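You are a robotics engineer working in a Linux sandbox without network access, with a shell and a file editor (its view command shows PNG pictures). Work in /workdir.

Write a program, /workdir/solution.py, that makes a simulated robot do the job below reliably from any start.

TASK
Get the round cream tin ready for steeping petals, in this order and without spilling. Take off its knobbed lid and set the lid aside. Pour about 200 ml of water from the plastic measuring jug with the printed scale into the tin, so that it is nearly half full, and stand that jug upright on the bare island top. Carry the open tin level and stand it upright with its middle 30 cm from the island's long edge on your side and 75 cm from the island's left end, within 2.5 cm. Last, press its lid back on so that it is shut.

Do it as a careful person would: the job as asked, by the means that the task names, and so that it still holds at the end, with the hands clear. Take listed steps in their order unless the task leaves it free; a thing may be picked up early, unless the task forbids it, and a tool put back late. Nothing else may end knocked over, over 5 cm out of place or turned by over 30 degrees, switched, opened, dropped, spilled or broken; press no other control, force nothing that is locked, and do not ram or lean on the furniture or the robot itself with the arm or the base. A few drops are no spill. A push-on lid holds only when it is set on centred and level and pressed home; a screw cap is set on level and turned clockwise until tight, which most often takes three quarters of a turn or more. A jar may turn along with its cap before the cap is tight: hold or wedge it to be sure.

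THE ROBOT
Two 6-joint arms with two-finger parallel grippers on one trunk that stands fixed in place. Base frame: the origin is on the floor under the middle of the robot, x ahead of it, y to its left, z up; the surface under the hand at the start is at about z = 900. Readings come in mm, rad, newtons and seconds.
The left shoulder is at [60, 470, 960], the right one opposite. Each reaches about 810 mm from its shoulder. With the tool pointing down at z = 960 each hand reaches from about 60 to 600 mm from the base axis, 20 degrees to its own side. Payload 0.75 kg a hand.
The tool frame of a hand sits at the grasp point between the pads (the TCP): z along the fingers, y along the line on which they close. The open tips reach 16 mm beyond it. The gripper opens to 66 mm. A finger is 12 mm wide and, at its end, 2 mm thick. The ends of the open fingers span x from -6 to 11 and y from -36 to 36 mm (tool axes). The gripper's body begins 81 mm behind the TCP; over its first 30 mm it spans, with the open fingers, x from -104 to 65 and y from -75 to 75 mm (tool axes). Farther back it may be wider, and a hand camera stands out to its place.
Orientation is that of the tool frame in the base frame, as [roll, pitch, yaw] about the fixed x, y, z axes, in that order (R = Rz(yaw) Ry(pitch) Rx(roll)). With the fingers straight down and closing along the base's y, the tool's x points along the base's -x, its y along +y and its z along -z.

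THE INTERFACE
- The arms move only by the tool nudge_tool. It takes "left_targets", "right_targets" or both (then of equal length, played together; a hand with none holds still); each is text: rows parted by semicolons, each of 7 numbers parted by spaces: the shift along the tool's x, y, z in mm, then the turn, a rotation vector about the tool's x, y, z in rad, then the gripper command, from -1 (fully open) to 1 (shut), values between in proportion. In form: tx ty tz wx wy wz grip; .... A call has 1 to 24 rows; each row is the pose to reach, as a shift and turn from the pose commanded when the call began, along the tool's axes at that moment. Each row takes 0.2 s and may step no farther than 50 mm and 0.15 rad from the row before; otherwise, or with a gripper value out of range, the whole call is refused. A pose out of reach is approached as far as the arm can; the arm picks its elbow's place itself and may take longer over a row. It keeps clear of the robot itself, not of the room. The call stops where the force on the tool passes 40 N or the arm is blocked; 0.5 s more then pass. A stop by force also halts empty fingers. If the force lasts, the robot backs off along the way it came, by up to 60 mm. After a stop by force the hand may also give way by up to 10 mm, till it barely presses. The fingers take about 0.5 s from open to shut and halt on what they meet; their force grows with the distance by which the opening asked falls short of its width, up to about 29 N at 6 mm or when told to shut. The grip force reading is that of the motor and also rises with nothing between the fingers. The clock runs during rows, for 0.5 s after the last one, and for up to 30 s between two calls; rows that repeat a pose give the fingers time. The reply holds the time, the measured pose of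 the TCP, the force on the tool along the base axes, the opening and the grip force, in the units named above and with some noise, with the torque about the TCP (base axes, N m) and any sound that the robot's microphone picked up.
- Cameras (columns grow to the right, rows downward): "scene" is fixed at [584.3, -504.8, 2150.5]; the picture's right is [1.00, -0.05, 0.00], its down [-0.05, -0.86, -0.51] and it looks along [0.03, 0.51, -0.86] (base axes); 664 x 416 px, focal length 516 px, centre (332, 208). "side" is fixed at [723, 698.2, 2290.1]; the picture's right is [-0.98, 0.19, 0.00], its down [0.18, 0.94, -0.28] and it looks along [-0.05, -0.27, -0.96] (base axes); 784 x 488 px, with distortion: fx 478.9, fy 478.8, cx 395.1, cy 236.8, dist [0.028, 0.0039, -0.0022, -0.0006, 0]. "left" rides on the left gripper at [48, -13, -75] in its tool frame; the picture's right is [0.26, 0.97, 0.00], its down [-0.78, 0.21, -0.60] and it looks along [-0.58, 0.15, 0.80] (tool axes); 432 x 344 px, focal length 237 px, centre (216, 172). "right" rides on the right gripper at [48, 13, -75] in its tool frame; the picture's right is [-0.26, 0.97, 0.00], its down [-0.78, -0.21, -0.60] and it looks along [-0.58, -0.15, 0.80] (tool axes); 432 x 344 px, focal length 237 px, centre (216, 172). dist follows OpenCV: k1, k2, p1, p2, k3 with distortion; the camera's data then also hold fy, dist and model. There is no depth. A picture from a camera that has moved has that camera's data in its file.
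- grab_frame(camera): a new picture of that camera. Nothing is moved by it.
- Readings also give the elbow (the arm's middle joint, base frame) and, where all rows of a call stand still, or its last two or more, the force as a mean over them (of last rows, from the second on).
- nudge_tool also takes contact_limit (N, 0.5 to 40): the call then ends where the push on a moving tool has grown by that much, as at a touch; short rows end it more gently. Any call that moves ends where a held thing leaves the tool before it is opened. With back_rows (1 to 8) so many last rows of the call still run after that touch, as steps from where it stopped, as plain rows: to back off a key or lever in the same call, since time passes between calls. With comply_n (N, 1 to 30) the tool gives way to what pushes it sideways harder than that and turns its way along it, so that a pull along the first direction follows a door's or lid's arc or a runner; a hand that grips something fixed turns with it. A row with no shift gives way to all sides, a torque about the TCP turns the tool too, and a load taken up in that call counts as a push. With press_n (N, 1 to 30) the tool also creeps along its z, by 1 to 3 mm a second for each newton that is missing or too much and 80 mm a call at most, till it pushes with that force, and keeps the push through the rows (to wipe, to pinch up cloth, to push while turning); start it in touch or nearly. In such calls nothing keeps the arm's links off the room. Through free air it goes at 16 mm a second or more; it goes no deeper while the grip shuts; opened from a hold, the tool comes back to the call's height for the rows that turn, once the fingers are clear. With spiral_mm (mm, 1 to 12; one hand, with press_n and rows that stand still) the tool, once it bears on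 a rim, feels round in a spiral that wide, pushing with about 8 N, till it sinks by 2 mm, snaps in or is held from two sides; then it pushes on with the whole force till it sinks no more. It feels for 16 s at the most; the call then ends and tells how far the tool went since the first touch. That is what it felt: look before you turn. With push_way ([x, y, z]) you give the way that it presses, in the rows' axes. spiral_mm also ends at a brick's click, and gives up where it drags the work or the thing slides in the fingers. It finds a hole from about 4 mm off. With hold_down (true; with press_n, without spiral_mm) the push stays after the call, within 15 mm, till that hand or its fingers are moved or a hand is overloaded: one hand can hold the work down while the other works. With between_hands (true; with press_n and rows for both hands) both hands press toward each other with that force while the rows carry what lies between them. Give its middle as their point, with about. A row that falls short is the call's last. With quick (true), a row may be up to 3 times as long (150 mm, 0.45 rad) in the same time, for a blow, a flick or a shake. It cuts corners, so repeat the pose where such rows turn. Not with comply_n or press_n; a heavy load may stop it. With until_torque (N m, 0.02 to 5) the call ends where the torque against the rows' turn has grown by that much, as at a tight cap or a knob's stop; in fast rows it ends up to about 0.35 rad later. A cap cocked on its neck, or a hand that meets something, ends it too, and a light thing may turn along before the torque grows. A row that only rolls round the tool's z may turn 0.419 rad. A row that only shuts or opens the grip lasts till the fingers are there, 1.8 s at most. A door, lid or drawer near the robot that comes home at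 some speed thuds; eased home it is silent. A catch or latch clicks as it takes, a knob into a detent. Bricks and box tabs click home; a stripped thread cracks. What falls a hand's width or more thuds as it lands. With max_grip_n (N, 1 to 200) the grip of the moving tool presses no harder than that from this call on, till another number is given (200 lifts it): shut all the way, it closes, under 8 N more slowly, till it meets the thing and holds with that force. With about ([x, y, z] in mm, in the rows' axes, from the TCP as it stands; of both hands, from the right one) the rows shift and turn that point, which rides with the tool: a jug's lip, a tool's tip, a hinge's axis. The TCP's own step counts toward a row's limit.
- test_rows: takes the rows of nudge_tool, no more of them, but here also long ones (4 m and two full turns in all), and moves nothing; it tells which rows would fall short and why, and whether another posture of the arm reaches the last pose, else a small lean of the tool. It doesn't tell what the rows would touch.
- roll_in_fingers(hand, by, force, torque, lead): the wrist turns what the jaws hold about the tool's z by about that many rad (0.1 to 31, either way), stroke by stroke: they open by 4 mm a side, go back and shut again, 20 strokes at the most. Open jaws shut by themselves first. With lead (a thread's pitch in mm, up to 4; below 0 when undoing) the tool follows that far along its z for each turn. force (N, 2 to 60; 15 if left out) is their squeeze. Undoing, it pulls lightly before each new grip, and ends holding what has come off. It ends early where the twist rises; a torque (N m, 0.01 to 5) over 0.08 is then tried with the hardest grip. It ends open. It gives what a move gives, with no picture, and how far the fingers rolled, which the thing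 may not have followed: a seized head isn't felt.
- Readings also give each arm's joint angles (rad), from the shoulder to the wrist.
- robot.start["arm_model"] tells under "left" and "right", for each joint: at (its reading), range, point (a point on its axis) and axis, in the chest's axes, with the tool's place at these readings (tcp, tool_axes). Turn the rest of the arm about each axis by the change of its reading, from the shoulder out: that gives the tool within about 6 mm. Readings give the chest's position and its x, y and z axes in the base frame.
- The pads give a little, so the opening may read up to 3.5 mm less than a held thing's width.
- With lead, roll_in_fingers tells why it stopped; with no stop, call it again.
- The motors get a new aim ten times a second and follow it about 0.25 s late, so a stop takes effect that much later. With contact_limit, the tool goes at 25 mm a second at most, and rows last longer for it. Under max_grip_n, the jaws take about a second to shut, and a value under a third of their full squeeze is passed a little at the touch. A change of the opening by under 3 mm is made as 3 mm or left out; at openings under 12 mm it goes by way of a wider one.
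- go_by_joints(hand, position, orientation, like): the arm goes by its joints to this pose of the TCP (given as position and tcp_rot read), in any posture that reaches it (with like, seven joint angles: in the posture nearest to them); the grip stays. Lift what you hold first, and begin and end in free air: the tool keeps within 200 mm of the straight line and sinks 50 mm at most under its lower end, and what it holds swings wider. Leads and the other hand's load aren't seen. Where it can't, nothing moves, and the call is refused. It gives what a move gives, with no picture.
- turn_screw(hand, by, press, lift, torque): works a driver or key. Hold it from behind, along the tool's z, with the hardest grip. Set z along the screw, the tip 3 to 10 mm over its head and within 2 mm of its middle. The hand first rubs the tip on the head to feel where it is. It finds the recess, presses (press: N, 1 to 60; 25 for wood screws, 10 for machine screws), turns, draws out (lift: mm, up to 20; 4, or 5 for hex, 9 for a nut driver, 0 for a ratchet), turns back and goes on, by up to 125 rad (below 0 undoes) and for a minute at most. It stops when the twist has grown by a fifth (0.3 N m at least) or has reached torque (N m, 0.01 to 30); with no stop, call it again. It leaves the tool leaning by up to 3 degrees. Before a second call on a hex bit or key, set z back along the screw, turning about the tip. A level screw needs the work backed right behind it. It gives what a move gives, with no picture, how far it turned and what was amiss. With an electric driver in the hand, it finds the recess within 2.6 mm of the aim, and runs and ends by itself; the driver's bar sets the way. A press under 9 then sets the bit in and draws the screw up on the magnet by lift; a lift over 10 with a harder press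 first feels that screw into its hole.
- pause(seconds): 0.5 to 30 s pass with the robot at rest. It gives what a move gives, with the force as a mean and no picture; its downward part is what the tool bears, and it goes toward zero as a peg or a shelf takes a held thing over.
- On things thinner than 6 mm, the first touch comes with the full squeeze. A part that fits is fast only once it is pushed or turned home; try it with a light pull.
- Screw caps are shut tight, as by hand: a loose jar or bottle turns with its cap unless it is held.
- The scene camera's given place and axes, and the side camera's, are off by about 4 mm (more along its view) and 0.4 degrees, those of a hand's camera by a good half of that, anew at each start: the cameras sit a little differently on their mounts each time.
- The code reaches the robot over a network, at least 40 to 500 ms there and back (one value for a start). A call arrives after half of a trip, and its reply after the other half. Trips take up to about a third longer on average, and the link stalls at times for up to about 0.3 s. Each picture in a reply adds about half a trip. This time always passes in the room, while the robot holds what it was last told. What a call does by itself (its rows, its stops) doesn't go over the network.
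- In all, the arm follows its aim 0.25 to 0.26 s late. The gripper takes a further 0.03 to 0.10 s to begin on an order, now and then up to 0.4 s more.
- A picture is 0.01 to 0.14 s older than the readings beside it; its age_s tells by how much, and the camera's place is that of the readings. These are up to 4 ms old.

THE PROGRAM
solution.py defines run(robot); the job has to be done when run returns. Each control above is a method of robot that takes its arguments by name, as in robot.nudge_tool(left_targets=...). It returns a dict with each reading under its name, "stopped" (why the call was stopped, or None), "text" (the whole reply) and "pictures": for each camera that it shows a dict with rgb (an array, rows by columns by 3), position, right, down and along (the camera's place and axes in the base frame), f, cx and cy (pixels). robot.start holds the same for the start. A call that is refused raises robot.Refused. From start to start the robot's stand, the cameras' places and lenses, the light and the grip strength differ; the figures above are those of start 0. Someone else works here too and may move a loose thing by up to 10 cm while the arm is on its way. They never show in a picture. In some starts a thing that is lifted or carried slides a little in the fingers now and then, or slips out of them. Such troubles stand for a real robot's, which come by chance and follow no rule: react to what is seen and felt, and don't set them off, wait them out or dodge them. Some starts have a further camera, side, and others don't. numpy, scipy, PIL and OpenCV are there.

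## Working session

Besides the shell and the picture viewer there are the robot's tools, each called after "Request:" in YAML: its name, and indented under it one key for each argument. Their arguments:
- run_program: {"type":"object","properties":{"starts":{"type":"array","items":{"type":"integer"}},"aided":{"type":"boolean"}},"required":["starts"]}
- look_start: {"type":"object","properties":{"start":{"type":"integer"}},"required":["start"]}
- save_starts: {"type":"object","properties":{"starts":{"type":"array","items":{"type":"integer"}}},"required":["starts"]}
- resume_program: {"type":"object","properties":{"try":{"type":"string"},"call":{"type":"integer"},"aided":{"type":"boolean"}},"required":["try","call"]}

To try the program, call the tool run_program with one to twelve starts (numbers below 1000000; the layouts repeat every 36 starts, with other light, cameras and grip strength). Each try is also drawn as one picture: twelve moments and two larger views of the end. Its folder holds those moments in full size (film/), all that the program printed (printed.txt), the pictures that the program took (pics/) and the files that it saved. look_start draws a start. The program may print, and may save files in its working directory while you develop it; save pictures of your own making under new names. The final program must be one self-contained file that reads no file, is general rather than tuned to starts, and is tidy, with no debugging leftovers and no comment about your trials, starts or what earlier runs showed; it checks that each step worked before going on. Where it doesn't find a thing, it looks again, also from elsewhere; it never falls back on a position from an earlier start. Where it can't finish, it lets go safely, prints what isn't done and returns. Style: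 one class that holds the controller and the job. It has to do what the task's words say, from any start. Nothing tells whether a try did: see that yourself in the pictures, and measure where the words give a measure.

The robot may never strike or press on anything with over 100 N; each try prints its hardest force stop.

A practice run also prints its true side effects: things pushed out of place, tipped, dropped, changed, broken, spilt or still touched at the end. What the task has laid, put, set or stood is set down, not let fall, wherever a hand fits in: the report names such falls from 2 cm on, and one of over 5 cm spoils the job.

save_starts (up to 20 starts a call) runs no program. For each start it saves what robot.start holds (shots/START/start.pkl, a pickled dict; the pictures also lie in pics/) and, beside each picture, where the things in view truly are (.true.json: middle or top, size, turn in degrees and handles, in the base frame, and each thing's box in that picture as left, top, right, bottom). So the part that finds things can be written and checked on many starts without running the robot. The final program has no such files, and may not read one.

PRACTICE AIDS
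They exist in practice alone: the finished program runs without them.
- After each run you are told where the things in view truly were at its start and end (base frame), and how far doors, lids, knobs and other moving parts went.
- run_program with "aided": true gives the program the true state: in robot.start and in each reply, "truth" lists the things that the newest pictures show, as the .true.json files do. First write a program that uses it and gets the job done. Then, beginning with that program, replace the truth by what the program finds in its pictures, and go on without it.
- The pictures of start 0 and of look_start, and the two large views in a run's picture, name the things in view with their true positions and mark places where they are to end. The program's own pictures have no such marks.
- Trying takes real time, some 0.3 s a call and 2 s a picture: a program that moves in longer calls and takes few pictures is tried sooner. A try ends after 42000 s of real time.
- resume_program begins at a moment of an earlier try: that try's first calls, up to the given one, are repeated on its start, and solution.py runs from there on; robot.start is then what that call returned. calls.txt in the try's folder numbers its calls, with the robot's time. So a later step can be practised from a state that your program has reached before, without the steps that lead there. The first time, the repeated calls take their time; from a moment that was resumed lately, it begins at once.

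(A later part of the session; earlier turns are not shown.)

View /workdir/v/z.png

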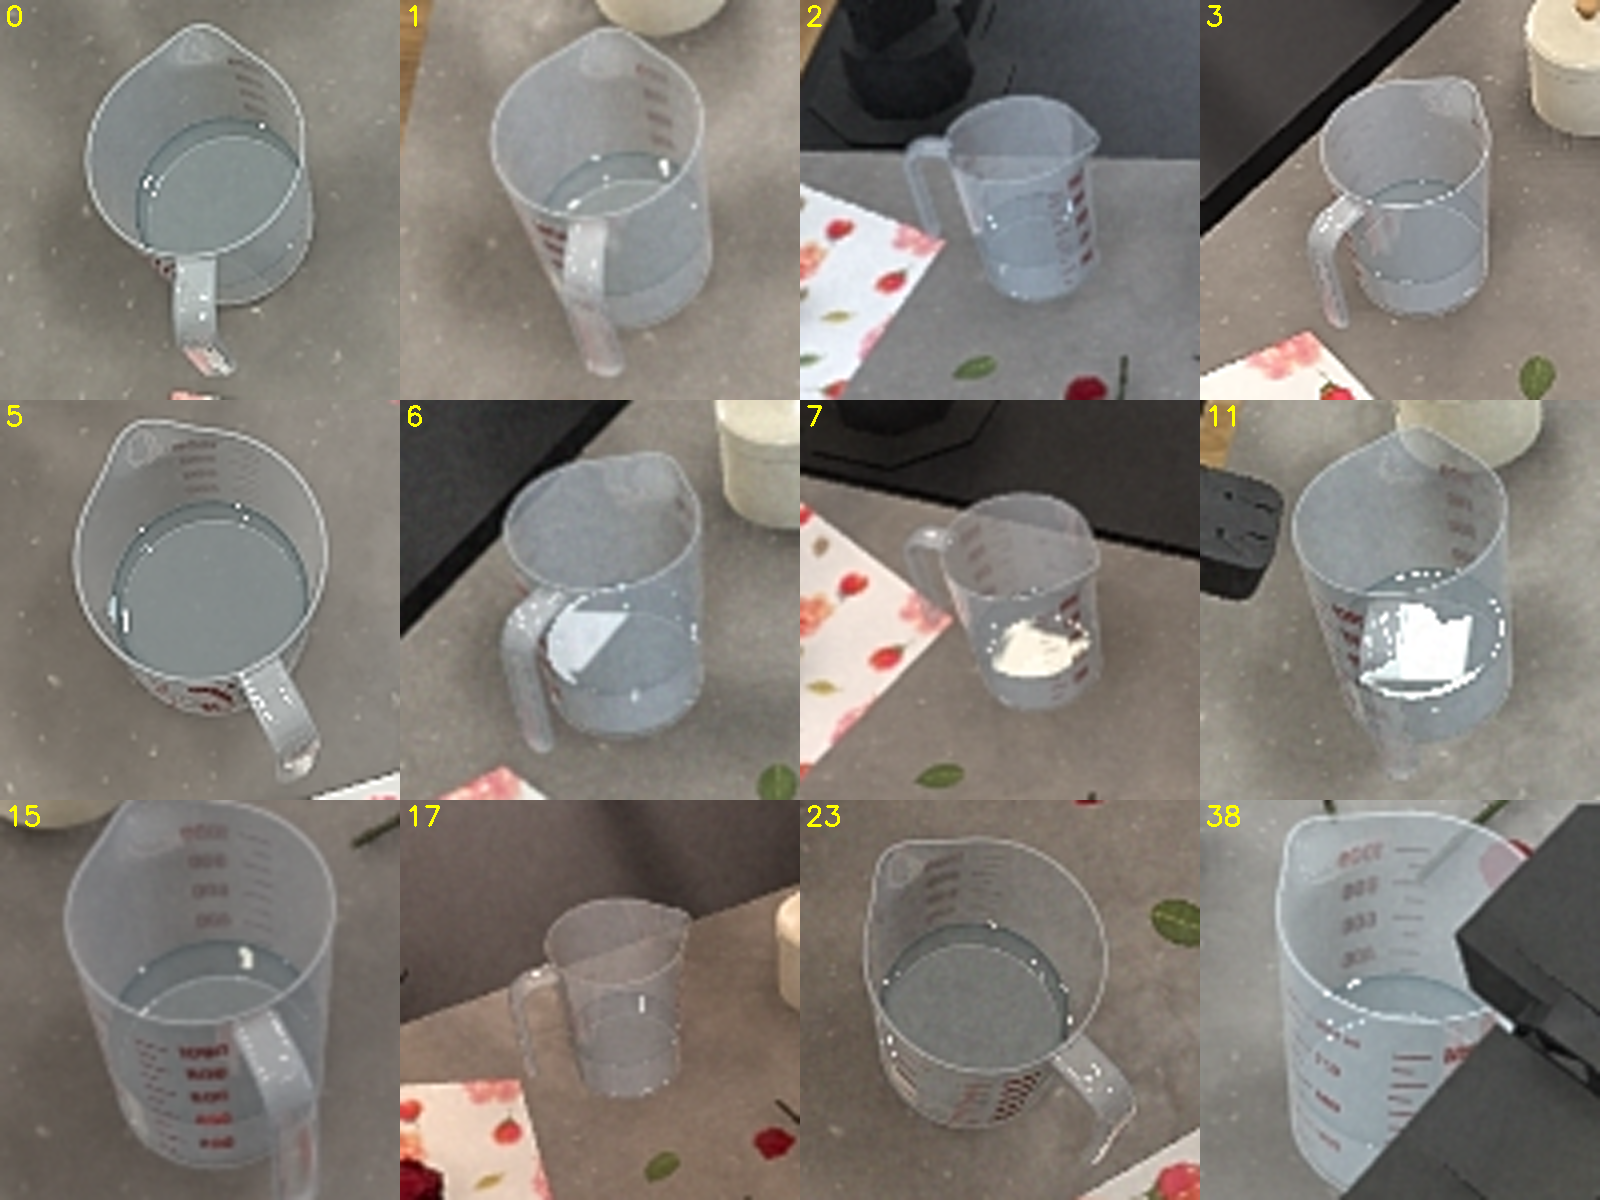

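```bash
cd /workdir; mkdir -p dev; cat > dev/base.py <<'E'
import numpy as np, cv2, pickle, time
from scipy.spatial.transform import Rotation as Rot
np.set_printoptions(precision=1, suppress=True, linewidth=160)

def unit(v):
    v=np.asarray(v,float); return v/np.linalg.norm(v)
def rv(v): return Rot.from_rotvec(np.asarray(v,float)).as_matrix()
def logr(R): return Rot.from_matrix(R).as_rotvec()
def tool(az, lean, roll=0.0):
    """fingers lean (deg) from straight down toward azimuth az (deg); roll about z"""
    R0=np.diag([-1.,1.,-1.])
    return rv([0,0,np.radians(az)])@rv([0,-np.radians(lean),0])@R0@rv([0,0,np.radians(roll)])

class Dev:
    def __init__(s, robot):
        s.r=robot; s.last=robot.start; s.log=[]
        s.cmd={h:s.pose(h) for h in('left','right')}
        s.grip={h:-1.0 for h in('left','right')}
        s.rec('start',robot.start)
    def rec(s,tag,rep):
        s.log.append((tag,rep,{h:(c[0].copy(),c[1].copy()) for h,c in s.cmd.items()}))
    def save(s):
        pickle.dump(s.log,open('log.pkl','wb'))
    def pose(s,h):
        return np.array(s.last[h+'_position'],float), Rot.from_euler('xyz',s.last[h+'_tcp_rot']).as_matrix()
    def show(s,tag,h):
        p,R=s.pose(h); L=s.last
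        print(f"{tag} t={L['time_s']} {h} p={p} err={p-s.cmd[h][0]} rerr={np.degrees(logr(R@s.cmd[h][1].T))} F={L[h+'_force']} T={L[h+'_wrist_torque']} w={L[h+'_width']} g={L[h+'_grip_force']} stop={L['stopped']}")
    def rows(s,h,poses,grips):
        p0,R0=s.cmd[h]
        return '; '.join(' '.join(f'{x:.4f}' for x in [*(R0.T@(p-p0)),*logr(R0.T@R),g]) for (p,R),g in zip(poses,grips))
    def path(s,h,poses,grip=None,tag='',**kw):
        if grip is not None: s.grip[h]=grip
        for i in range(0,len(poses),24):
            part=poses[i:i+24]
            rep=s.r.nudge_tool(**{h+'_targets':s.rows(h,part,[s.grip[h]]*len(part))},**kw)
            s.last=rep; s.cmd[h]=part[-1]
            s.rec(tag,rep)
            if rep['stopped']:
                s.show(tag,h); s.cmd[h]=s.pose(h); return rep
        s.show(tag,h)
        return rep
    def line(s,a,b,step,turn):
        w=logr(b[1]@a[1].T)
        n=int(max(1,np.ceil(np.linalg.norm(b[0]-a[0])/step),np.ceil(np.linalg.norm(w)/turn)))
        return [(a[0]+(b[0]-a[0])*k/n, rv(w*k/n)@a[1]) for k in range(1,n+1)]
    def move(s,h,p=None,R=None,grip=None,step=30,turn=0.12,hold=0,tag='',**kw):
        p=s.cmd[h][0] if p is None else np.array(p,float); R=s.cmd[h][1] if R is None else R
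        return s.path(h,s.line(s.cmd[h],(p,R),step,turn)+[(p,R)]*hold,grip,tag,**kw)
    def grab(s,cam,tag=''):
        rep=s.r.grab_frame(camera=cam); s.rec(tag,rep); return rep
    def truth(s,name,rep=None):
        for _,rep,_ in reversed(s.log):
            for t in rep.get('truth',[]) or []:
                if t['name']==name: return t
E
cat > dev/e1.py <<'E'
def run(robot):
    d=Dev(robot)
    try:
        print(type(robot.start.get('truth')), str(robot.start.get('truth'))[:300])
        import os; print(os.getcwd(), os.listdir('.'))
        tin=np.array([410,70,1005.])
        az=np.degrees(np.arctan2(70-470,350))
        R=tool(az,20)
        rep=d.move('left',tin-R[:,2]*120+[0,0,30],R,tag='pre',hold=2)
        print(rep['text']); print(list(rep.keys())); print(list(rep['pictures']))
        rep=d.grab('left'); print(rep['text']); print(list(rep.keys()));print(list(rep['pictures']))
        rep=d.move('left',tin-R[:,2]*60,R,tag='near',hold=2); d.grab('left')
        rep=d.move('left',tin+[0,0,5],R,tag='at',hold=2,step=15); d.grab('left')
        d.grab('scene'); d.grab('side')
    finally: d.save()
E
cat > mk.sh <<'E'
#!/bin/bash
cat "$@" > /workdir/solution.py
E
chmod +x mk.sh; ./mk.sh dev/base.py dev/e1.py
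```

```text
(no output)
```

Request:
run_program:
  starts: [0]
  aided: true

```text
start 0: the program ran to its end; ended at 6 s after 8 calls; force stops 0; side effects: none; picture: runs/003_start0/film.png
truly, at the start (base frame, mm): petal tin middle [410.0, 70.0, 940.0], turned -90.0 degrees; measuring jug middle [410.0, -165.0, 972.0], turned -90.0 degrees; island top top [710.0, 350.0, 900.0], turned -90.0 degrees; lid middle [410.0, 70.0, 988.0], turned -90.0 degrees; rose petal middle [336.0, -574.0, 903.0], turned -19.0 degrees; rose middle [420.0, -566.0, 926.0], turned -106.0 degrees; short rose middle [468.0, -473.0, 932.0], turned -130.0 degrees; stem offcut middle [356.0, -620.0, 902.0], turned 175.0 degrees; rose middle [442.0, -566.0, 925.0], turned -119.0 degrees; rose middle [476.0, -580.0, 942.0], turned -130.0 degrees; rose middle [446.0, -602.0, 920.0], turned -133.0 degrees; rose middle [488.0, -620.0, 929.0], turned -131.0 degrees; rose leaf middle [444.0, -689.0, 902.0], turned -101.0 degrees; rose middle [505.0, -615.0, 928.0], turned -138.0 degrees; rose leaf middle [547.0, -622.0, 901.0], turned -46.0 degrees; rose leaf middle [569.0, -610.0, 901.0], turned -23.0 degrees
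truly, at the end (base frame, mm): petal tin middle [410.0, 70.0, 940.0], turned -90.0 degrees; measuring jug middle [410.0, -165.0, 972.0], turned -90.0 degrees; island top top [710.0, 350.0, 900.0], turned -90.0 degrees; lid middle [410.0, 70.0, 988.0], turned -90.0 degrees; rose leaf middle [572.0, 60.0, 901.0], turned -27.0 degrees; rose petal middle [568.0, -84.0, 903.0], turned 19.0 degrees; rose petal middle [336.0, -574.0, 903.0], turned -19.0 degrees; rose middle [420.0, -566.0, 926.0], turned -106.0 degrees; stem offcut middle [356.0, -620.0, 902.0], turned 175.0 degrees; short rose middle [468.0, -473.0, 932.0], turned -130.0 degrees; rose leaf middle [545.0, -183.0, 902.0], turned -61.0 degrees; rose middle [442.0, -566.0, 925.0], turned -119.0 degrees; rose leaf middle [540.0, 337.0, 901.0], turned 76.0 degrees; rose middle [476.0, -580.0, 942.0], turned -130.0 degrees; rose middle [446.0, -602.0, 920.0], turned -133.0 degrees; rose middle [488.0, -620.0, 929.0], turned -131.0 degrees
<class 'list'> [{'name': 'petal tin', 'centre': [410.0, 70.0, 940.0], 'size': [96.0, 96.0, 80.0], 'yaw': -90.0, 'tilt': 0, 'foot_top_z': [900.0, 980.0]}, {'name': 'measuring jug', 'centre': [410.0, -165.0, 972.0], 'size': [173.0, 120.0, 145.0], 'yaw': -90.0, 'tilt': 0, 'foot_top_z': [900.0, 1045.0], 'handles': [[4
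/workdir/runs/003_start0 ['.link', 'solution.py', 'printed.txt', 'pics']
pre t=2.6 left p=[ 380.9  102.6 1154.4] err=[-2.1  1.7  6.6] rerr=[-0.5 -0.3  0.1] F=[0.0, -0.2, 5.5] T=[0.37, 0.21, 0.04] w=66.0 g=0.0 stop=None
time_s: 2.6
left_position: [380.9, 102.6, 1154.4]
left_tcp_rot: [-3.14, 0.359, 2.292]
left_force: [0.0, -0.2, 5.5]
left_mean force: [-0.02, -1.38, 6.32]
left_wrist_torque: [0.37, 0.21, 0.04]
left_width: 66.0
left_grip_force: 0.0
left_joint angles: [0.852, 0.272, 0.0, 0.93, 0.002, 1.581, 0.0]
left_elbow: [151.0, 365.9, 1233.1]
right_position: [300.4, -470.8, 1158.3]
right_tcp_rot: [-3.14, -0.007, 3.137]
right_force: [-0.2, -1.1, -1.5]
right_mean force: [-0.51, -0.42, -0.96]
right_wrist_torque: [0.04, -0.24, 0.01]
right_width: 66.0
right_grip_force: 0.0
right_joint angles: [-0.002, -0.335, 0.0, 1.585, -0.002, 1.901, 0.002]
right_elbow: [17.1, -470.1, 1262.9]
left joints allow a turn about the tool's z of: [2.967, -2.967]
chest position: [-0.1, -0.1, 960.0]
chest axes: [[1.0, 0.0, 0.0], [0.0, 1.0, 0.0], [0.0, 0.0, 1.0]]
['stopped', 'text', 'time_s', 'left_position', 'left_tcp_rot', 'left_force', 'left_mean force', 'left_wrist_torque', 'left_width', 'left_grip_force', 'left_joint angles', 'left_elbow', 'right_position', 'right_tcp_rot', 'right_force', 'right_mean force', 'right_wrist_torque', 'right_width', 'right_grip_force', 'right_joint angles', 'right_elbow', "left joints allow a turn about the tool's z of", 'chest position', 'chest axes', 'truth', 'pictures']
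[]
taken
['stopped', 'text', 'taken', 'truth', 'pictures']
['left']
near t=4.2 left p=[ 395.3   86.6 1069.8] err=[-1.2  1.2  8.4] rerr=[-0.6 -0.4  0.1] F=[2.1, -2.8, 8.5] T=[0.39, 0.27, 0.03] w=66.0 g=0.0 stop=None
at t=6.1 left p=[ 409.    71.1 1017.2] err=[-1.   1.1  7.2] rerr=[-0.5 -0.3  0.1] F=[0.6, 0.2, 6.3] T=[0.34, 0.25, -0.02] w=66.0 g=0.1 stop=None
```

```bash
cd /workdir; ls runs/003_start0 runs/003_start0/*/; cat runs/003_start0/calls.txt | cut -c1-200; cat > sheet.py <<'E'
import sys,glob,cv2,numpy as np,os
# sheet.py out cols scale files...
out=sys.argv[1]; cols=int(sys.argv[2]); sc=float(sys.argv[3]); fs=sys.argv[4:]
ims=[]
for f in fs:
    im=cv2.imread(f); im=cv2.resize(im,None,fx=sc,fy=sc,interpolation=cv2.INTER_CUBIC if sc>1 else cv2.INTER_AREA)
    cv2.putText(im,os.path.basename(f)[:-4],(5,18),0,0.55,(0,255,255),2); ims.append(im)
H=max(i.shape[0] for i in ims); W=max(i.shape[1] for i in ims)
ims=[cv2.copyMakeBorder(i,0,H-i.shape[0],0,W-i.shape[1],0) for i in ims]
while len(ims)%cols: ims.append(ims[0]*0)
cv2.imwrite(out,np.vstack([np.hstack(ims[i:i+cols]) for i in range(0,len(ims),cols)]))
E
python3 sheet.py v/s.png 3 1.4 runs/003_start0/pics/*left.png runs/003_start0/pics/*scene.png
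```

```text
runs/003_start0:
calls.txt
film
film.png
log.pkl
pics
printed.txt
solution.py

runs/003_start0/film/:
00_0s.png
01_0s.png
02_6s.png
03_6s.png
04_6s.png
05_6s.png
06_6s.png
07_6s.png
08_6s.png
09_6s.png
10_6s.png
11_6s.png

runs/003_start0/pics/:
000_left.json
000_left.png
000_right.json
000_right.png
000_scene.json
000_scene.png
000_side.json
000_side.png
002_left.json
002_left.png
004_left.json
004_left.png
007_left.json
007_left.png
008_scene.json
008_scene.png
009_side.json
009_side.png
1 2.6 s nudge_tool
2 2.6 s grab_frame
3 4.2 s nudge_tool
4 4.3 s grab_frame
5 6.1 s nudge_tool
6 6.1 s grab_frame
7 6.2 s grab_frame
8 6.3 s grab_frame
```

View /workdir/v/s.png

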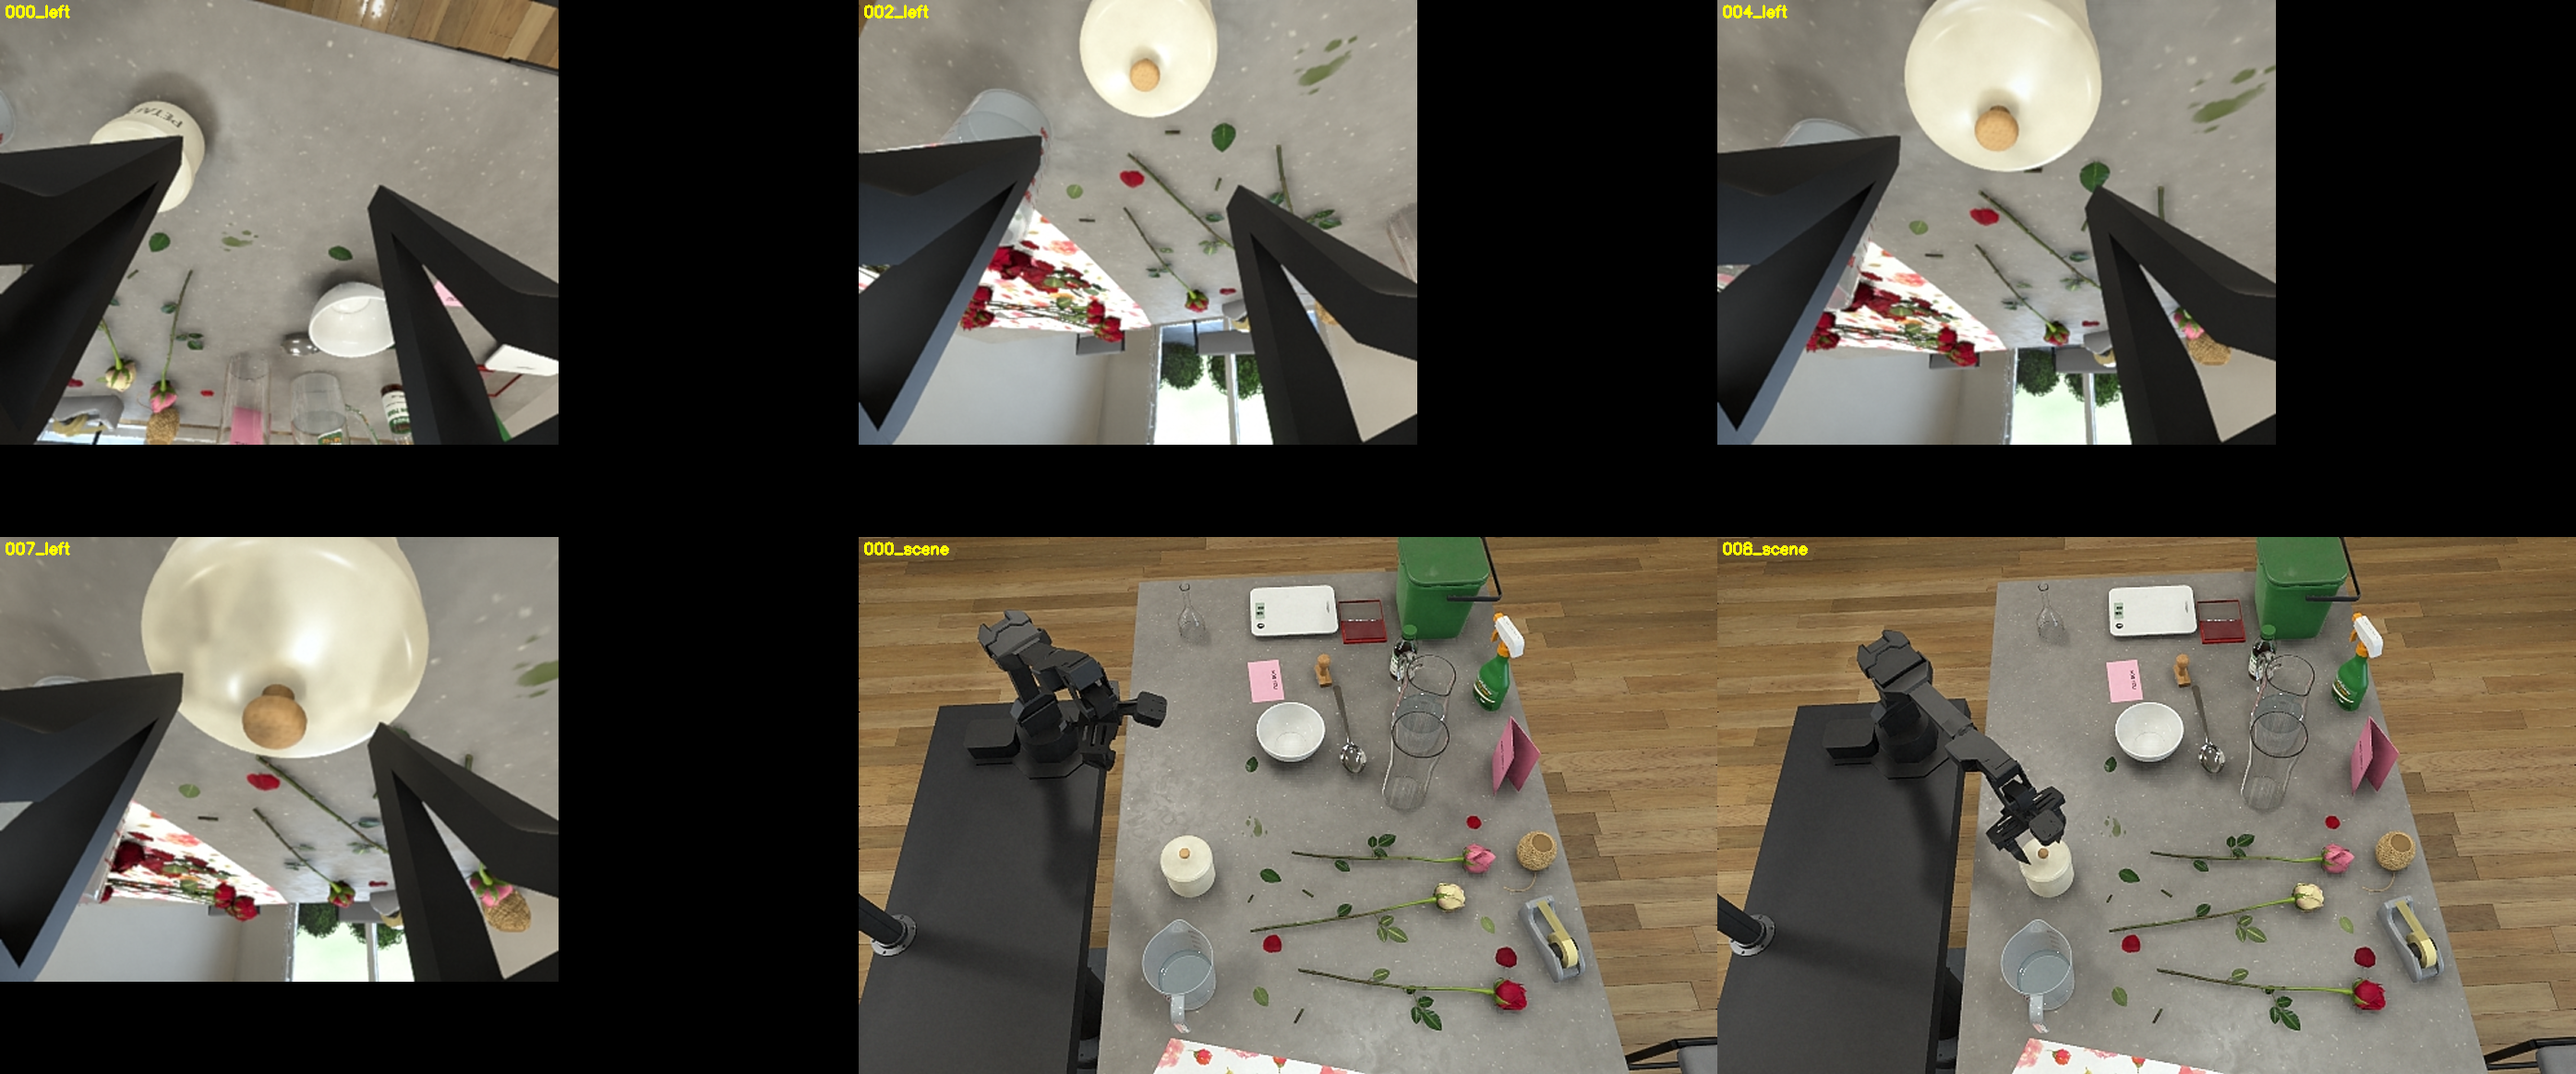

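```bash
cd /workdir; cat > dev/e1.py <<'E'
def run(robot):
    d=Dev(robot)
    try:
        tin=np.array(d.truth('lid')['handles'][0])
        az=np.degrees(np.arctan2(tin[1]-470,350))
        R=tool(az,25)
        d.move('left',tin-R[:,2]*120+[0,0,30],R,tag='pre',hold=2)
        d.move('left',tin+[0,0,-8],R,tag='at',hold=2,step=15); d.grab('left')
        d.move('left',grip=1,hold=3,tag='grip'); d.grab('left')
        for k in range(4):
            d.move('left',d.cmd['left'][0]+[0,0,10],step=5,hold=2,tag='up'); r=d.grab('scene')
            print(d.truth('lid')['centre'],d.truth('lid')['tilt'],d.truth('petal tin')['centre'],d.truth('petal tin')['tilt'], [l for l in d.last['text'].split('\n') if 'sound' in l])
        d.grab('left')
    finally: d.save()
E
./mk.sh dev/base.py dev/e1.py
```

```text
(no output)
```

Request:
run_program:
  starts: [0,2]
  aided: true

```text
start 0: the program ran to its end; ended at 14 s after 14 calls; force stops 0; side effects: none; picture: runs/004_start0/film.png
truly, at the start (base frame, mm): petal tin middle [410.0, 70.0, 940.0], turned -90.0 degrees; measuring jug middle [410.0, -165.0, 972.0], turned -90.0 degrees; island top top [710.0, 350.0, 900.0], turned -90.0 degrees; lid middle [410.0, 70.0, 988.0], turned -90.0 degrees; rose petal middle [336.0, -574.0, 903.0], turned -19.0 degrees; rose middle [420.0, -566.0, 926.0], turned -106.0 degrees; short rose middle [468.0, -473.0, 932.0], turned -130.0 degrees; stem offcut middle [356.0, -620.0, 902.0], turned 175.0 degrees; rose middle [442.0, -566.0, 925.0], turned -119.0 degrees; rose middle [476.0, -580.0, 942.0], turned -130.0 degrees; rose middle [446.0, -602.0, 920.0], turned -133.0 degrees; rose middle [488.0, -620.0, 929.0], turned -131.0 degrees; rose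 leaf middle [444.0, -689.0, 902.0], turned -101.0 degrees; rose middle [505.0, -615.0, 928.0], turned -138.0 degrees; rose leaf middle [547.0, -622.0, 901.0], turned -46.0 degrees; rose leaf middle [569.0, -610.0, 901.0], turned -23.0 degrees
truly, at the end (base frame, mm): petal tin middle [410.0, 72.0, 940.0], turned -89.0 degrees; measuring jug middle [410.0, -165.0, 972.0], turned -90.0 degrees; island top top [710.0, 350.0, 900.0], turned -90.0 degrees; lid middle [411.0, 72.0, 1010.0], turned -89.0 degrees; rose leaf middle [572.0, 60.0, 901.0], turned -27.0 degrees; rose petal middle [568.0, -84.0, 903.0], turned 19.0 degrees; rose petal middle [336.0, -574.0, 903.0], turned -19.0 degrees; rose middle [420.0, -566.0, 926.0], turned -106.0 degrees; stem offcut middle [356.0, -620.0, 902.0], turned 175.0 degrees; short rose middle [468.0, -473.0, 932.0], turned -130.0 degrees; rose middle [442.0, -566.0, 925.0], turned -119.0 degrees; rose middle [476.0, -580.0, 942.0], turned -130.0 degrees; rose middle [446.0, -602.0, 920.0], turned -133.0 degrees; rose leaf middle [545.0, -183.0, 902.0], turned -61.0 degrees; rose leaf middle [540.0, 337.0, 901.0], turned 76.0 degrees; rose middle [488.0, -620.0, 929.0], turned -131.0 degrees
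pre t=2.6 left p=[ 377.9  105.7 1136.2] err=[ 1.3 -2.5 -7.6] rerr=[0.9 0.7 0.2] F=[11.3, -13.2, 10.1] T=[0.35, 0.23, 0.02] w=66.0 g=0.0 stop=None
at t=5.8 left p=[ 409.8   69.8 1008.1] err=[-0.2 -0.2 11.1] rerr=[-0.7 -0.6  0.2] F=[1.2, -1.9, 10.2] T=[0.34, 0.39, -0.01] w=66.0 g=0.0 stop=None
grip t=7.6 left p=[ 408.6   67.9 1011.8] err=[-1.4 -2.1 14.8] rerr=[-1.2 -0.9 -0.2] F=[-6.8, 7.1, 5.4] T=[-0.34, -0.25, -0.05] w=20.1 g=29.3 stop=None
up t=9.1 left p=[ 407.6   69.5 1011.8] err=[-2.4 -0.5  4.8] rerr=[-0.3 -0.3 -0.3] F=[-9.5, 9.1, -2.6] T=[-0.26, -0.37, -0.02] w=20.1 g=28.9 stop=None
[410.0, 71.0, 988.0] 0 [410.0, 71.0, 940.0] 0 []
up t=10.5 left p=[ 408.    70.6 1017.3] err=[-2.   0.6  0.3] rerr=[ 0.   0.1 -0.3] F=[-10.5, 9.9, -6.3] T=[-0.29, -0.25, 0.02] w=20.1 g=29.0 stop=None
[410.0, 72.0, 994.0] 1 [410.0, 72.0, 940.0] 0 []
up t=11.9 left p=[ 408.1   70.8 1024.1] err=[-1.9  0.8 -2.9] rerr=[ 0.3  0.3 -0.3] F=[-10.7, 11.9, -8.1] T=[-0.31, -0.25, 0.04] w=20.1 g=28.4 stop=None
[410.0, 72.0, 1000.0] 1 [410.0, 72.0, 940.0] 0 []
up t=13.4 left p=[ 408.4   71.  1033.4] err=[-1.6  1.  -3.6] rerr=[ 0.5  0.4 -0.3] F=[-10.5, 10.4, -8.8] T=[-0.31, -0.29, 0.01] w=20.1 g=29.0 stop=None
[411.0, 72.0, 1010.0] 1 [410.0, 72.0, 940.0] 0 []

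start 2: the program ran to its end; ended at 17 s after 14 calls; force stops 0; side effects: none; picture: runs/004_start2/film.png
truly, at the start (base frame, mm): petal tin middle [410.0, -30.0, 940.0], turned -90.0 degrees; measuring jug middle [410.0, -265.0, 972.0], turned -90.0 degrees; island top top [710.0, 250.0, 900.0], turned -90.0 degrees; lid middle [410.0, -30.0, 988.0], turned -90.0 degrees; bud vase middle [400.0, 650.0, 975.0], turned -90.0 degrees; gift card middle [580.0, 480.0, 900.0], turned -86.0 degrees; kitchen scale tare button middle [574.0, 645.0, 919.0], slid to -0.0 (shut 0.0, open 2.0); rose petal middle [568.0, -184.0, 903.0], turned 19.0 degrees; rose leaf middle [572.0, -41.0, 901.0], turned -27.0 degrees; rose leaf middle [545.0, -284.0, 902.0], turned -61.0 degrees; rose leaf middle [540.0, 237.0, 901.0], turned 76.0 degrees; top left island unit drawer middle [492.0, 500.0, 779.0], slid to 0.0 (shut 0.0, open 475.0)
truly, at the end (base frame, mm): petal tin middle [411.0, -30.0, 940.0], turned -87.0 degrees; measuring jug middle [410.0, -265.0, 972.0], turned -90.0 degrees; island top top [710.0, 250.0, 900.0], turned -90.0 degrees; lid middle [412.0, -30.0, 1008.0], turned -86.0 degrees; rose leaf middle [572.0, -41.0, 901.0], turned -27.0 degrees; rose petal middle [568.0, -184.0, 903.0], turned 19.0 degrees; stem offcut middle [644.0, -83.0, 903.0], turned -38.0 degrees; rose leaf middle [545.0, -284.0, 902.0], turned -61.0 degrees; rose leaf middle [540.0, 237.0, 901.0], turned 76.0 degrees; stem offcut middle [612.0, -322.0, 903.0], turned -124.0 degrees; petal bowl middle [630.0, 280.0, 934.0], turned -90.0 degrees
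truly, parts that move: kitchen scale tare button slides from 0 (shut) to 2 (open) mm: -0 at the start, -0 to -0 on the way, -0 at the end; top left island unit drawer slides from 0 (shut) to 475 (open) mm: 0 at the start, 0 to 0 on the way, 0 at the end
pre t=4.2 left p=[ 381.8   12.2 1140.1] err=[ 0.9  0.7 -3.7] rerr=[ 0.7 -0.2  0.7] F=[-14.1, 21.4, -17.3] T=[-0.31, -0.31, 0.04] w=66.0 g=0.1 stop=None
at t=7.5 left p=[ 409.6  -30.7 1006.8] err=[-0.4 -0.7  9.8] rerr=[-0.5 -0.7  0.1] F=[0.3, -1.9, 13.0] T=[0.29, 0.51, -0.08] w=66.0 g=0.1 stop=None
grip t=9.6 left p=[ 409.5  -32.1 1010.6] err=[-0.5 -2.1 13.6] rerr=[-0.9 -1.3 -0.3] F=[-10.6, 14.6, 3.0] T=[-0.43, -0.25, -0.01] w=20.0 g=25.0 stop=None
up t=11.3 left p=[ 409.3  -31.4 1010.6] err=[-0.7 -1.4  3.6] rerr=[-0.2 -0.8 -0.3] F=[-12.5, 17.0, -3.4] T=[-0.53, -0.21, -0.04] w=20.0 g=25.2 stop=None
[412.0, -32.0, 988.0] 0 [412.0, -32.0, 940.0] 0 []
up t=13.0 left p=[ 409.   -29.9 1010.9] err=[-1.   0.1 -6.1] rerr=[ 1.1  0.  -0.3] F=[-15.3, 22.4, -9.3] T=[-0.4, -0.12, -0.05] w=20.0 g=25.5 stop=None
[412.0, -30.0, 988.0] 0 [411.0, -31.0, 940.0] 0 []
up t=14.8 left p=[ 408.8  -29.6 1021.1] err=[-1.2  0.4 -5.9] rerr=[ 1.1 -0.  -0.2] F=[-17.5, 23.3, -10.4] T=[-0.4, -0.16, -0.03] w=20.0 g=25.1 stop=None
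[412.0, -30.0, 998.0] 0 [411.0, -30.0, 940.0] 0 []
up t=16.5 left p=[ 408.9  -29.3 1030.9] err=[-1.1  0.7 -6.1] rerr=[ 1.1 -0.  -0.2] F=[-15.5, 23.6, -10.8] T=[-0.36, -0.24, -0.06] w=20.0 g=24.9 stop=None
[412.0, -30.0, 1008.0] 0 [411.0, -30.0, 940.0] 0 []
```

```bash
cd /workdir; cat > dev/e1.py <<'E'
def look_R(cam_pos_dir_az, lean, roll): return tool(cam_pos_dir_az, lean, roll)
def run(robot):
    d=Dev(robot)
    try:
        tin=np.array(d.truth('lid')['handles'][0])
        az=np.degrees(np.arctan2(tin[1]-470,350))
        R=tool(az,25)
        d.move('left',tin-R[:,2]*120+[0,0,30],R,tag='pre',hold=2)
        d.move('left',tin+[0,0,-11],R,tag='at',hold=2,step=15); d.grab('left')
        d.move('left',grip=1,hold=3,tag='grip'); d.grab('left')
        d.move('left',d.cmd['left'][0]+[0,0,70],step=10,hold=2,tag='up'); d.grab('left')
        d.move('left',[380,330,1080],tool(-20,25),hold=2,tag='aside'); d.grab('left'); d.grab('scene'); d.grab('side')
        # right hand looks at the jug
        h=np.array(d.truth('measuring jug')['handles'][0])
        for tag,p,R in [('a',h+[-60,-90,130],tool(60,0)),('b',h+[0,-70,110],tool(90,0)),('c',h+[0,-70,30],tool(90,10)),('d',h+[-110,-10,40],tool(15,5)),('e',h+[-120,60,30],tool(15,5)),('f',h+[-120,60,150],tool(15,5)),('g',h+[-40,230,170],tool(55,15))]:
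            d.move('right',p,R,tag=tag,hold=2); d.grab('right')
    finally: d.save()
E
./mk.sh dev/base.py dev/e1.py
```

```text
(no output)
```

Request:
run_program:
  starts: [0]
  aided: true

```text
start 0: the program ran to its end; ended at 29 s after 25 calls; force stops 0; side effects: none; picture: runs/005_start0/film.png
truly, at the start (base frame, mm): petal tin middle [410.0, 70.0, 940.0], turned -90.0 degrees; measuring jug middle [410.0, -165.0, 972.0], turned -90.0 degrees; island top top [710.0, 350.0, 900.0], turned -90.0 degrees; lid middle [410.0, 70.0, 988.0], turned -90.0 degrees; rose petal middle [336.0, -574.0, 903.0], turned -19.0 degrees; rose middle [420.0, -566.0, 926.0], turned -106.0 degrees; short rose middle [468.0, -473.0, 932.0], turned -130.0 degrees; stem offcut middle [356.0, -620.0, 902.0], turned 175.0 degrees; rose middle [442.0, -566.0, 925.0], turned -119.0 degrees; rose middle [476.0, -580.0, 942.0], turned -130.0 degrees; rose middle [446.0, -602.0, 920.0], turned -133.0 degrees; rose middle [488.0, -620.0, 929.0], turned -131.0 degrees; rose leaf middle [444.0, -689.0, 902.0], turned -101.0 degrees; rose middle [505.0, -615.0, 928.0], turned -138.0 degrees; rose leaf middle [547.0, -622.0, 901.0], turned -46.0 degrees; rose leaf middle [569.0, -610.0, 901.0], turned -23.0 degrees
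truly, at the end (base frame, mm): petal tin middle [410.0, 72.0, 940.0], turned -89.0 degrees; measuring jug middle [410.0, -165.0, 972.0], turned -90.0 degrees; island top top [710.0, 350.0, 900.0], turned -90.0 degrees; lid middle [383.0, 331.0, 1050.0], turned -60.0 degrees; rose leaf middle [540.0, 337.0, 901.0], turned 76.0 degrees; petal bowl middle [630.0, 380.0, 934.0], turned -90.0 degrees; stem offcut middle [530.0, 13.0, 903.0], turned 59.0 degrees; rose petal middle [568.0, -84.0, 903.0], turned 19.0 degrees; rose leaf middle [545.0, -183.0, 902.0], turned -61.0 degrees; rose leaf middle [572.0, 60.0, 901.0], turned -27.0 degrees; gift card middle [580.0, 580.0, 900.0], turned -86.0 degrees; stem offcut middle [612.0, -222.0, 903.0], turned -124.0 degrees; serving spoon middle [760.0, 420.0, 911.0], turned -86.0 degrees; bud vase middle [400.0, 750.0, 975.0], turned -90.0 degrees; rubber stamp middle [720.0, 580.0, 939.0], turned -80.0 degrees
pre t=2.6 left p=[ 377.5  105.3 1136.5] err=[ 0.9 -2.9 -7.3] rerr=[1.  0.6 0.2] F=[11.9, -13.5, 10.6] T=[0.36, 0.22, 0.03] w=66.0 g=0.0 stop=None
at t=5.7 left p=[ 409.3   69.5 1007.7] err=[-0.7 -0.5 13.7] rerr=[-0.8 -0.8  0.2] F=[1.1, -1.6, 12.2] T=[0.31, 0.45, -0.05] w=66.0 g=0.0 stop=None
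grip t=7.6 left p=[ 409.8   68.3 1011.8] err=[-0.2 -1.7 17.8] rerr=[-1.4 -1.4 -0.1] F=[-5.4, 5.3, 8.4] T=[-0.06, -0.32, -0.02] w=20.1 g=29.3 stop=None
up t=10.0 left p=[ 408.7   70.9 1062.6] err=[-1.3  0.9 -1.4] rerr=[ 0.2  0.1 -0.2] F=[-9.3, 10.1, -8.2] T=[-0.27, -0.32, -0.02] w=20.1 g=28.9 stop=None
aside t=12.9 left p=[ 382.8  329.5 1074. ] err=[ 2.8 -0.5 -6. ] rerr=[-0.1  0.7 -0.2] F=[13.6, -6.2, 4.6] T=[-0.19, -0.21, -0.04] w=20.1 g=29.0 stop=None
a t=15.9 right p=[ 346.5 -338.  1109.7] err=[-3.5 -3.  -0.3] rerr=[-0.4  0.2 -0.3] F=[-11.4, -6.5, -8.8] T=[-0.17, 0.41, -0.04] w=66.0 g=0.1 stop=None
b t=17.9 right p=[ 406.6 -313.8 1090.6] err=[-3.4  1.2  0.6] rerr=[-0.4  0.3  0.1] F=[-15.0, -5.1, -8.7] T=[-0.08, 0.31, -0.01] w=66.0 g=0.1 stop=None
c t=19.6 right p=[ 411.4 -313.2 1002.4] err=[ 1.4  1.8 -7.6] rerr=[-1.2  1.3  0. ] F=[15.1, 6.9, 3.3] T=[-0.23, 0.36, 0.06] w=66.0 g=0.2 stop=None
d t=22.8 right p=[ 302.9 -254.1 1012.3] err=[ 2.9  0.9 -7.7] rerr=[-1.1  0.7 -0.1] F=[8.2, 6.5, -1.4] T=[0.39, -0.24, 0.02] w=66.0 g=0.0 stop=None
e t=24.5 right p=[ 288.2 -188.7 1008.5] err=[-1.8 -3.7 -1.5] rerr=[-0.9  0.2  0. ] F=[-7.8, -11.8, -4.5] T=[-0.01, 0.18, 0.0] w=66.0 g=0.2 stop=None
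f t=26.3 right p=[ 289.2 -186.1 1128. ] err=[-0.8 -1.1 -2. ] rerr=[-0.6 -0.1 -0.4] F=[-8.4, -13.2, -12.3] T=[0.42, -0.23, 0.04] w=66.0 g=0.0 stop=None
g t=28.4 right p=[ 356.2  -46.1 1144.9] err=[-13.8 -31.1  -5.1] rerr=[-1.5  1.1 -7.7] F=[-5.0, -8.8, -4.4] T=[0.25, -0.29, -0.05] w=66.0 g=0.1 stop=None
```

```bash
cd /workdir; ls runs/005_start0/pics/*.png | xargs -n1 basename | tr '\n' ' '; python3 sheet.py v/s.png 3 1.4 $(ls runs/005_start0/pics/*right.png | tail -7) $(ls runs/005_start0/pics/*left.png | tail -3|head -2)
```

```text
000_left.png 000_right.png 000_scene.png 000_side.png 004_left.png 006_left.png 008_left.png 011_left.png 012_scene.png 013_side.png 015_right.png 017_right.png 020_right.png 022_right.png 024_right.png 027_right.png 029_right.png 
```

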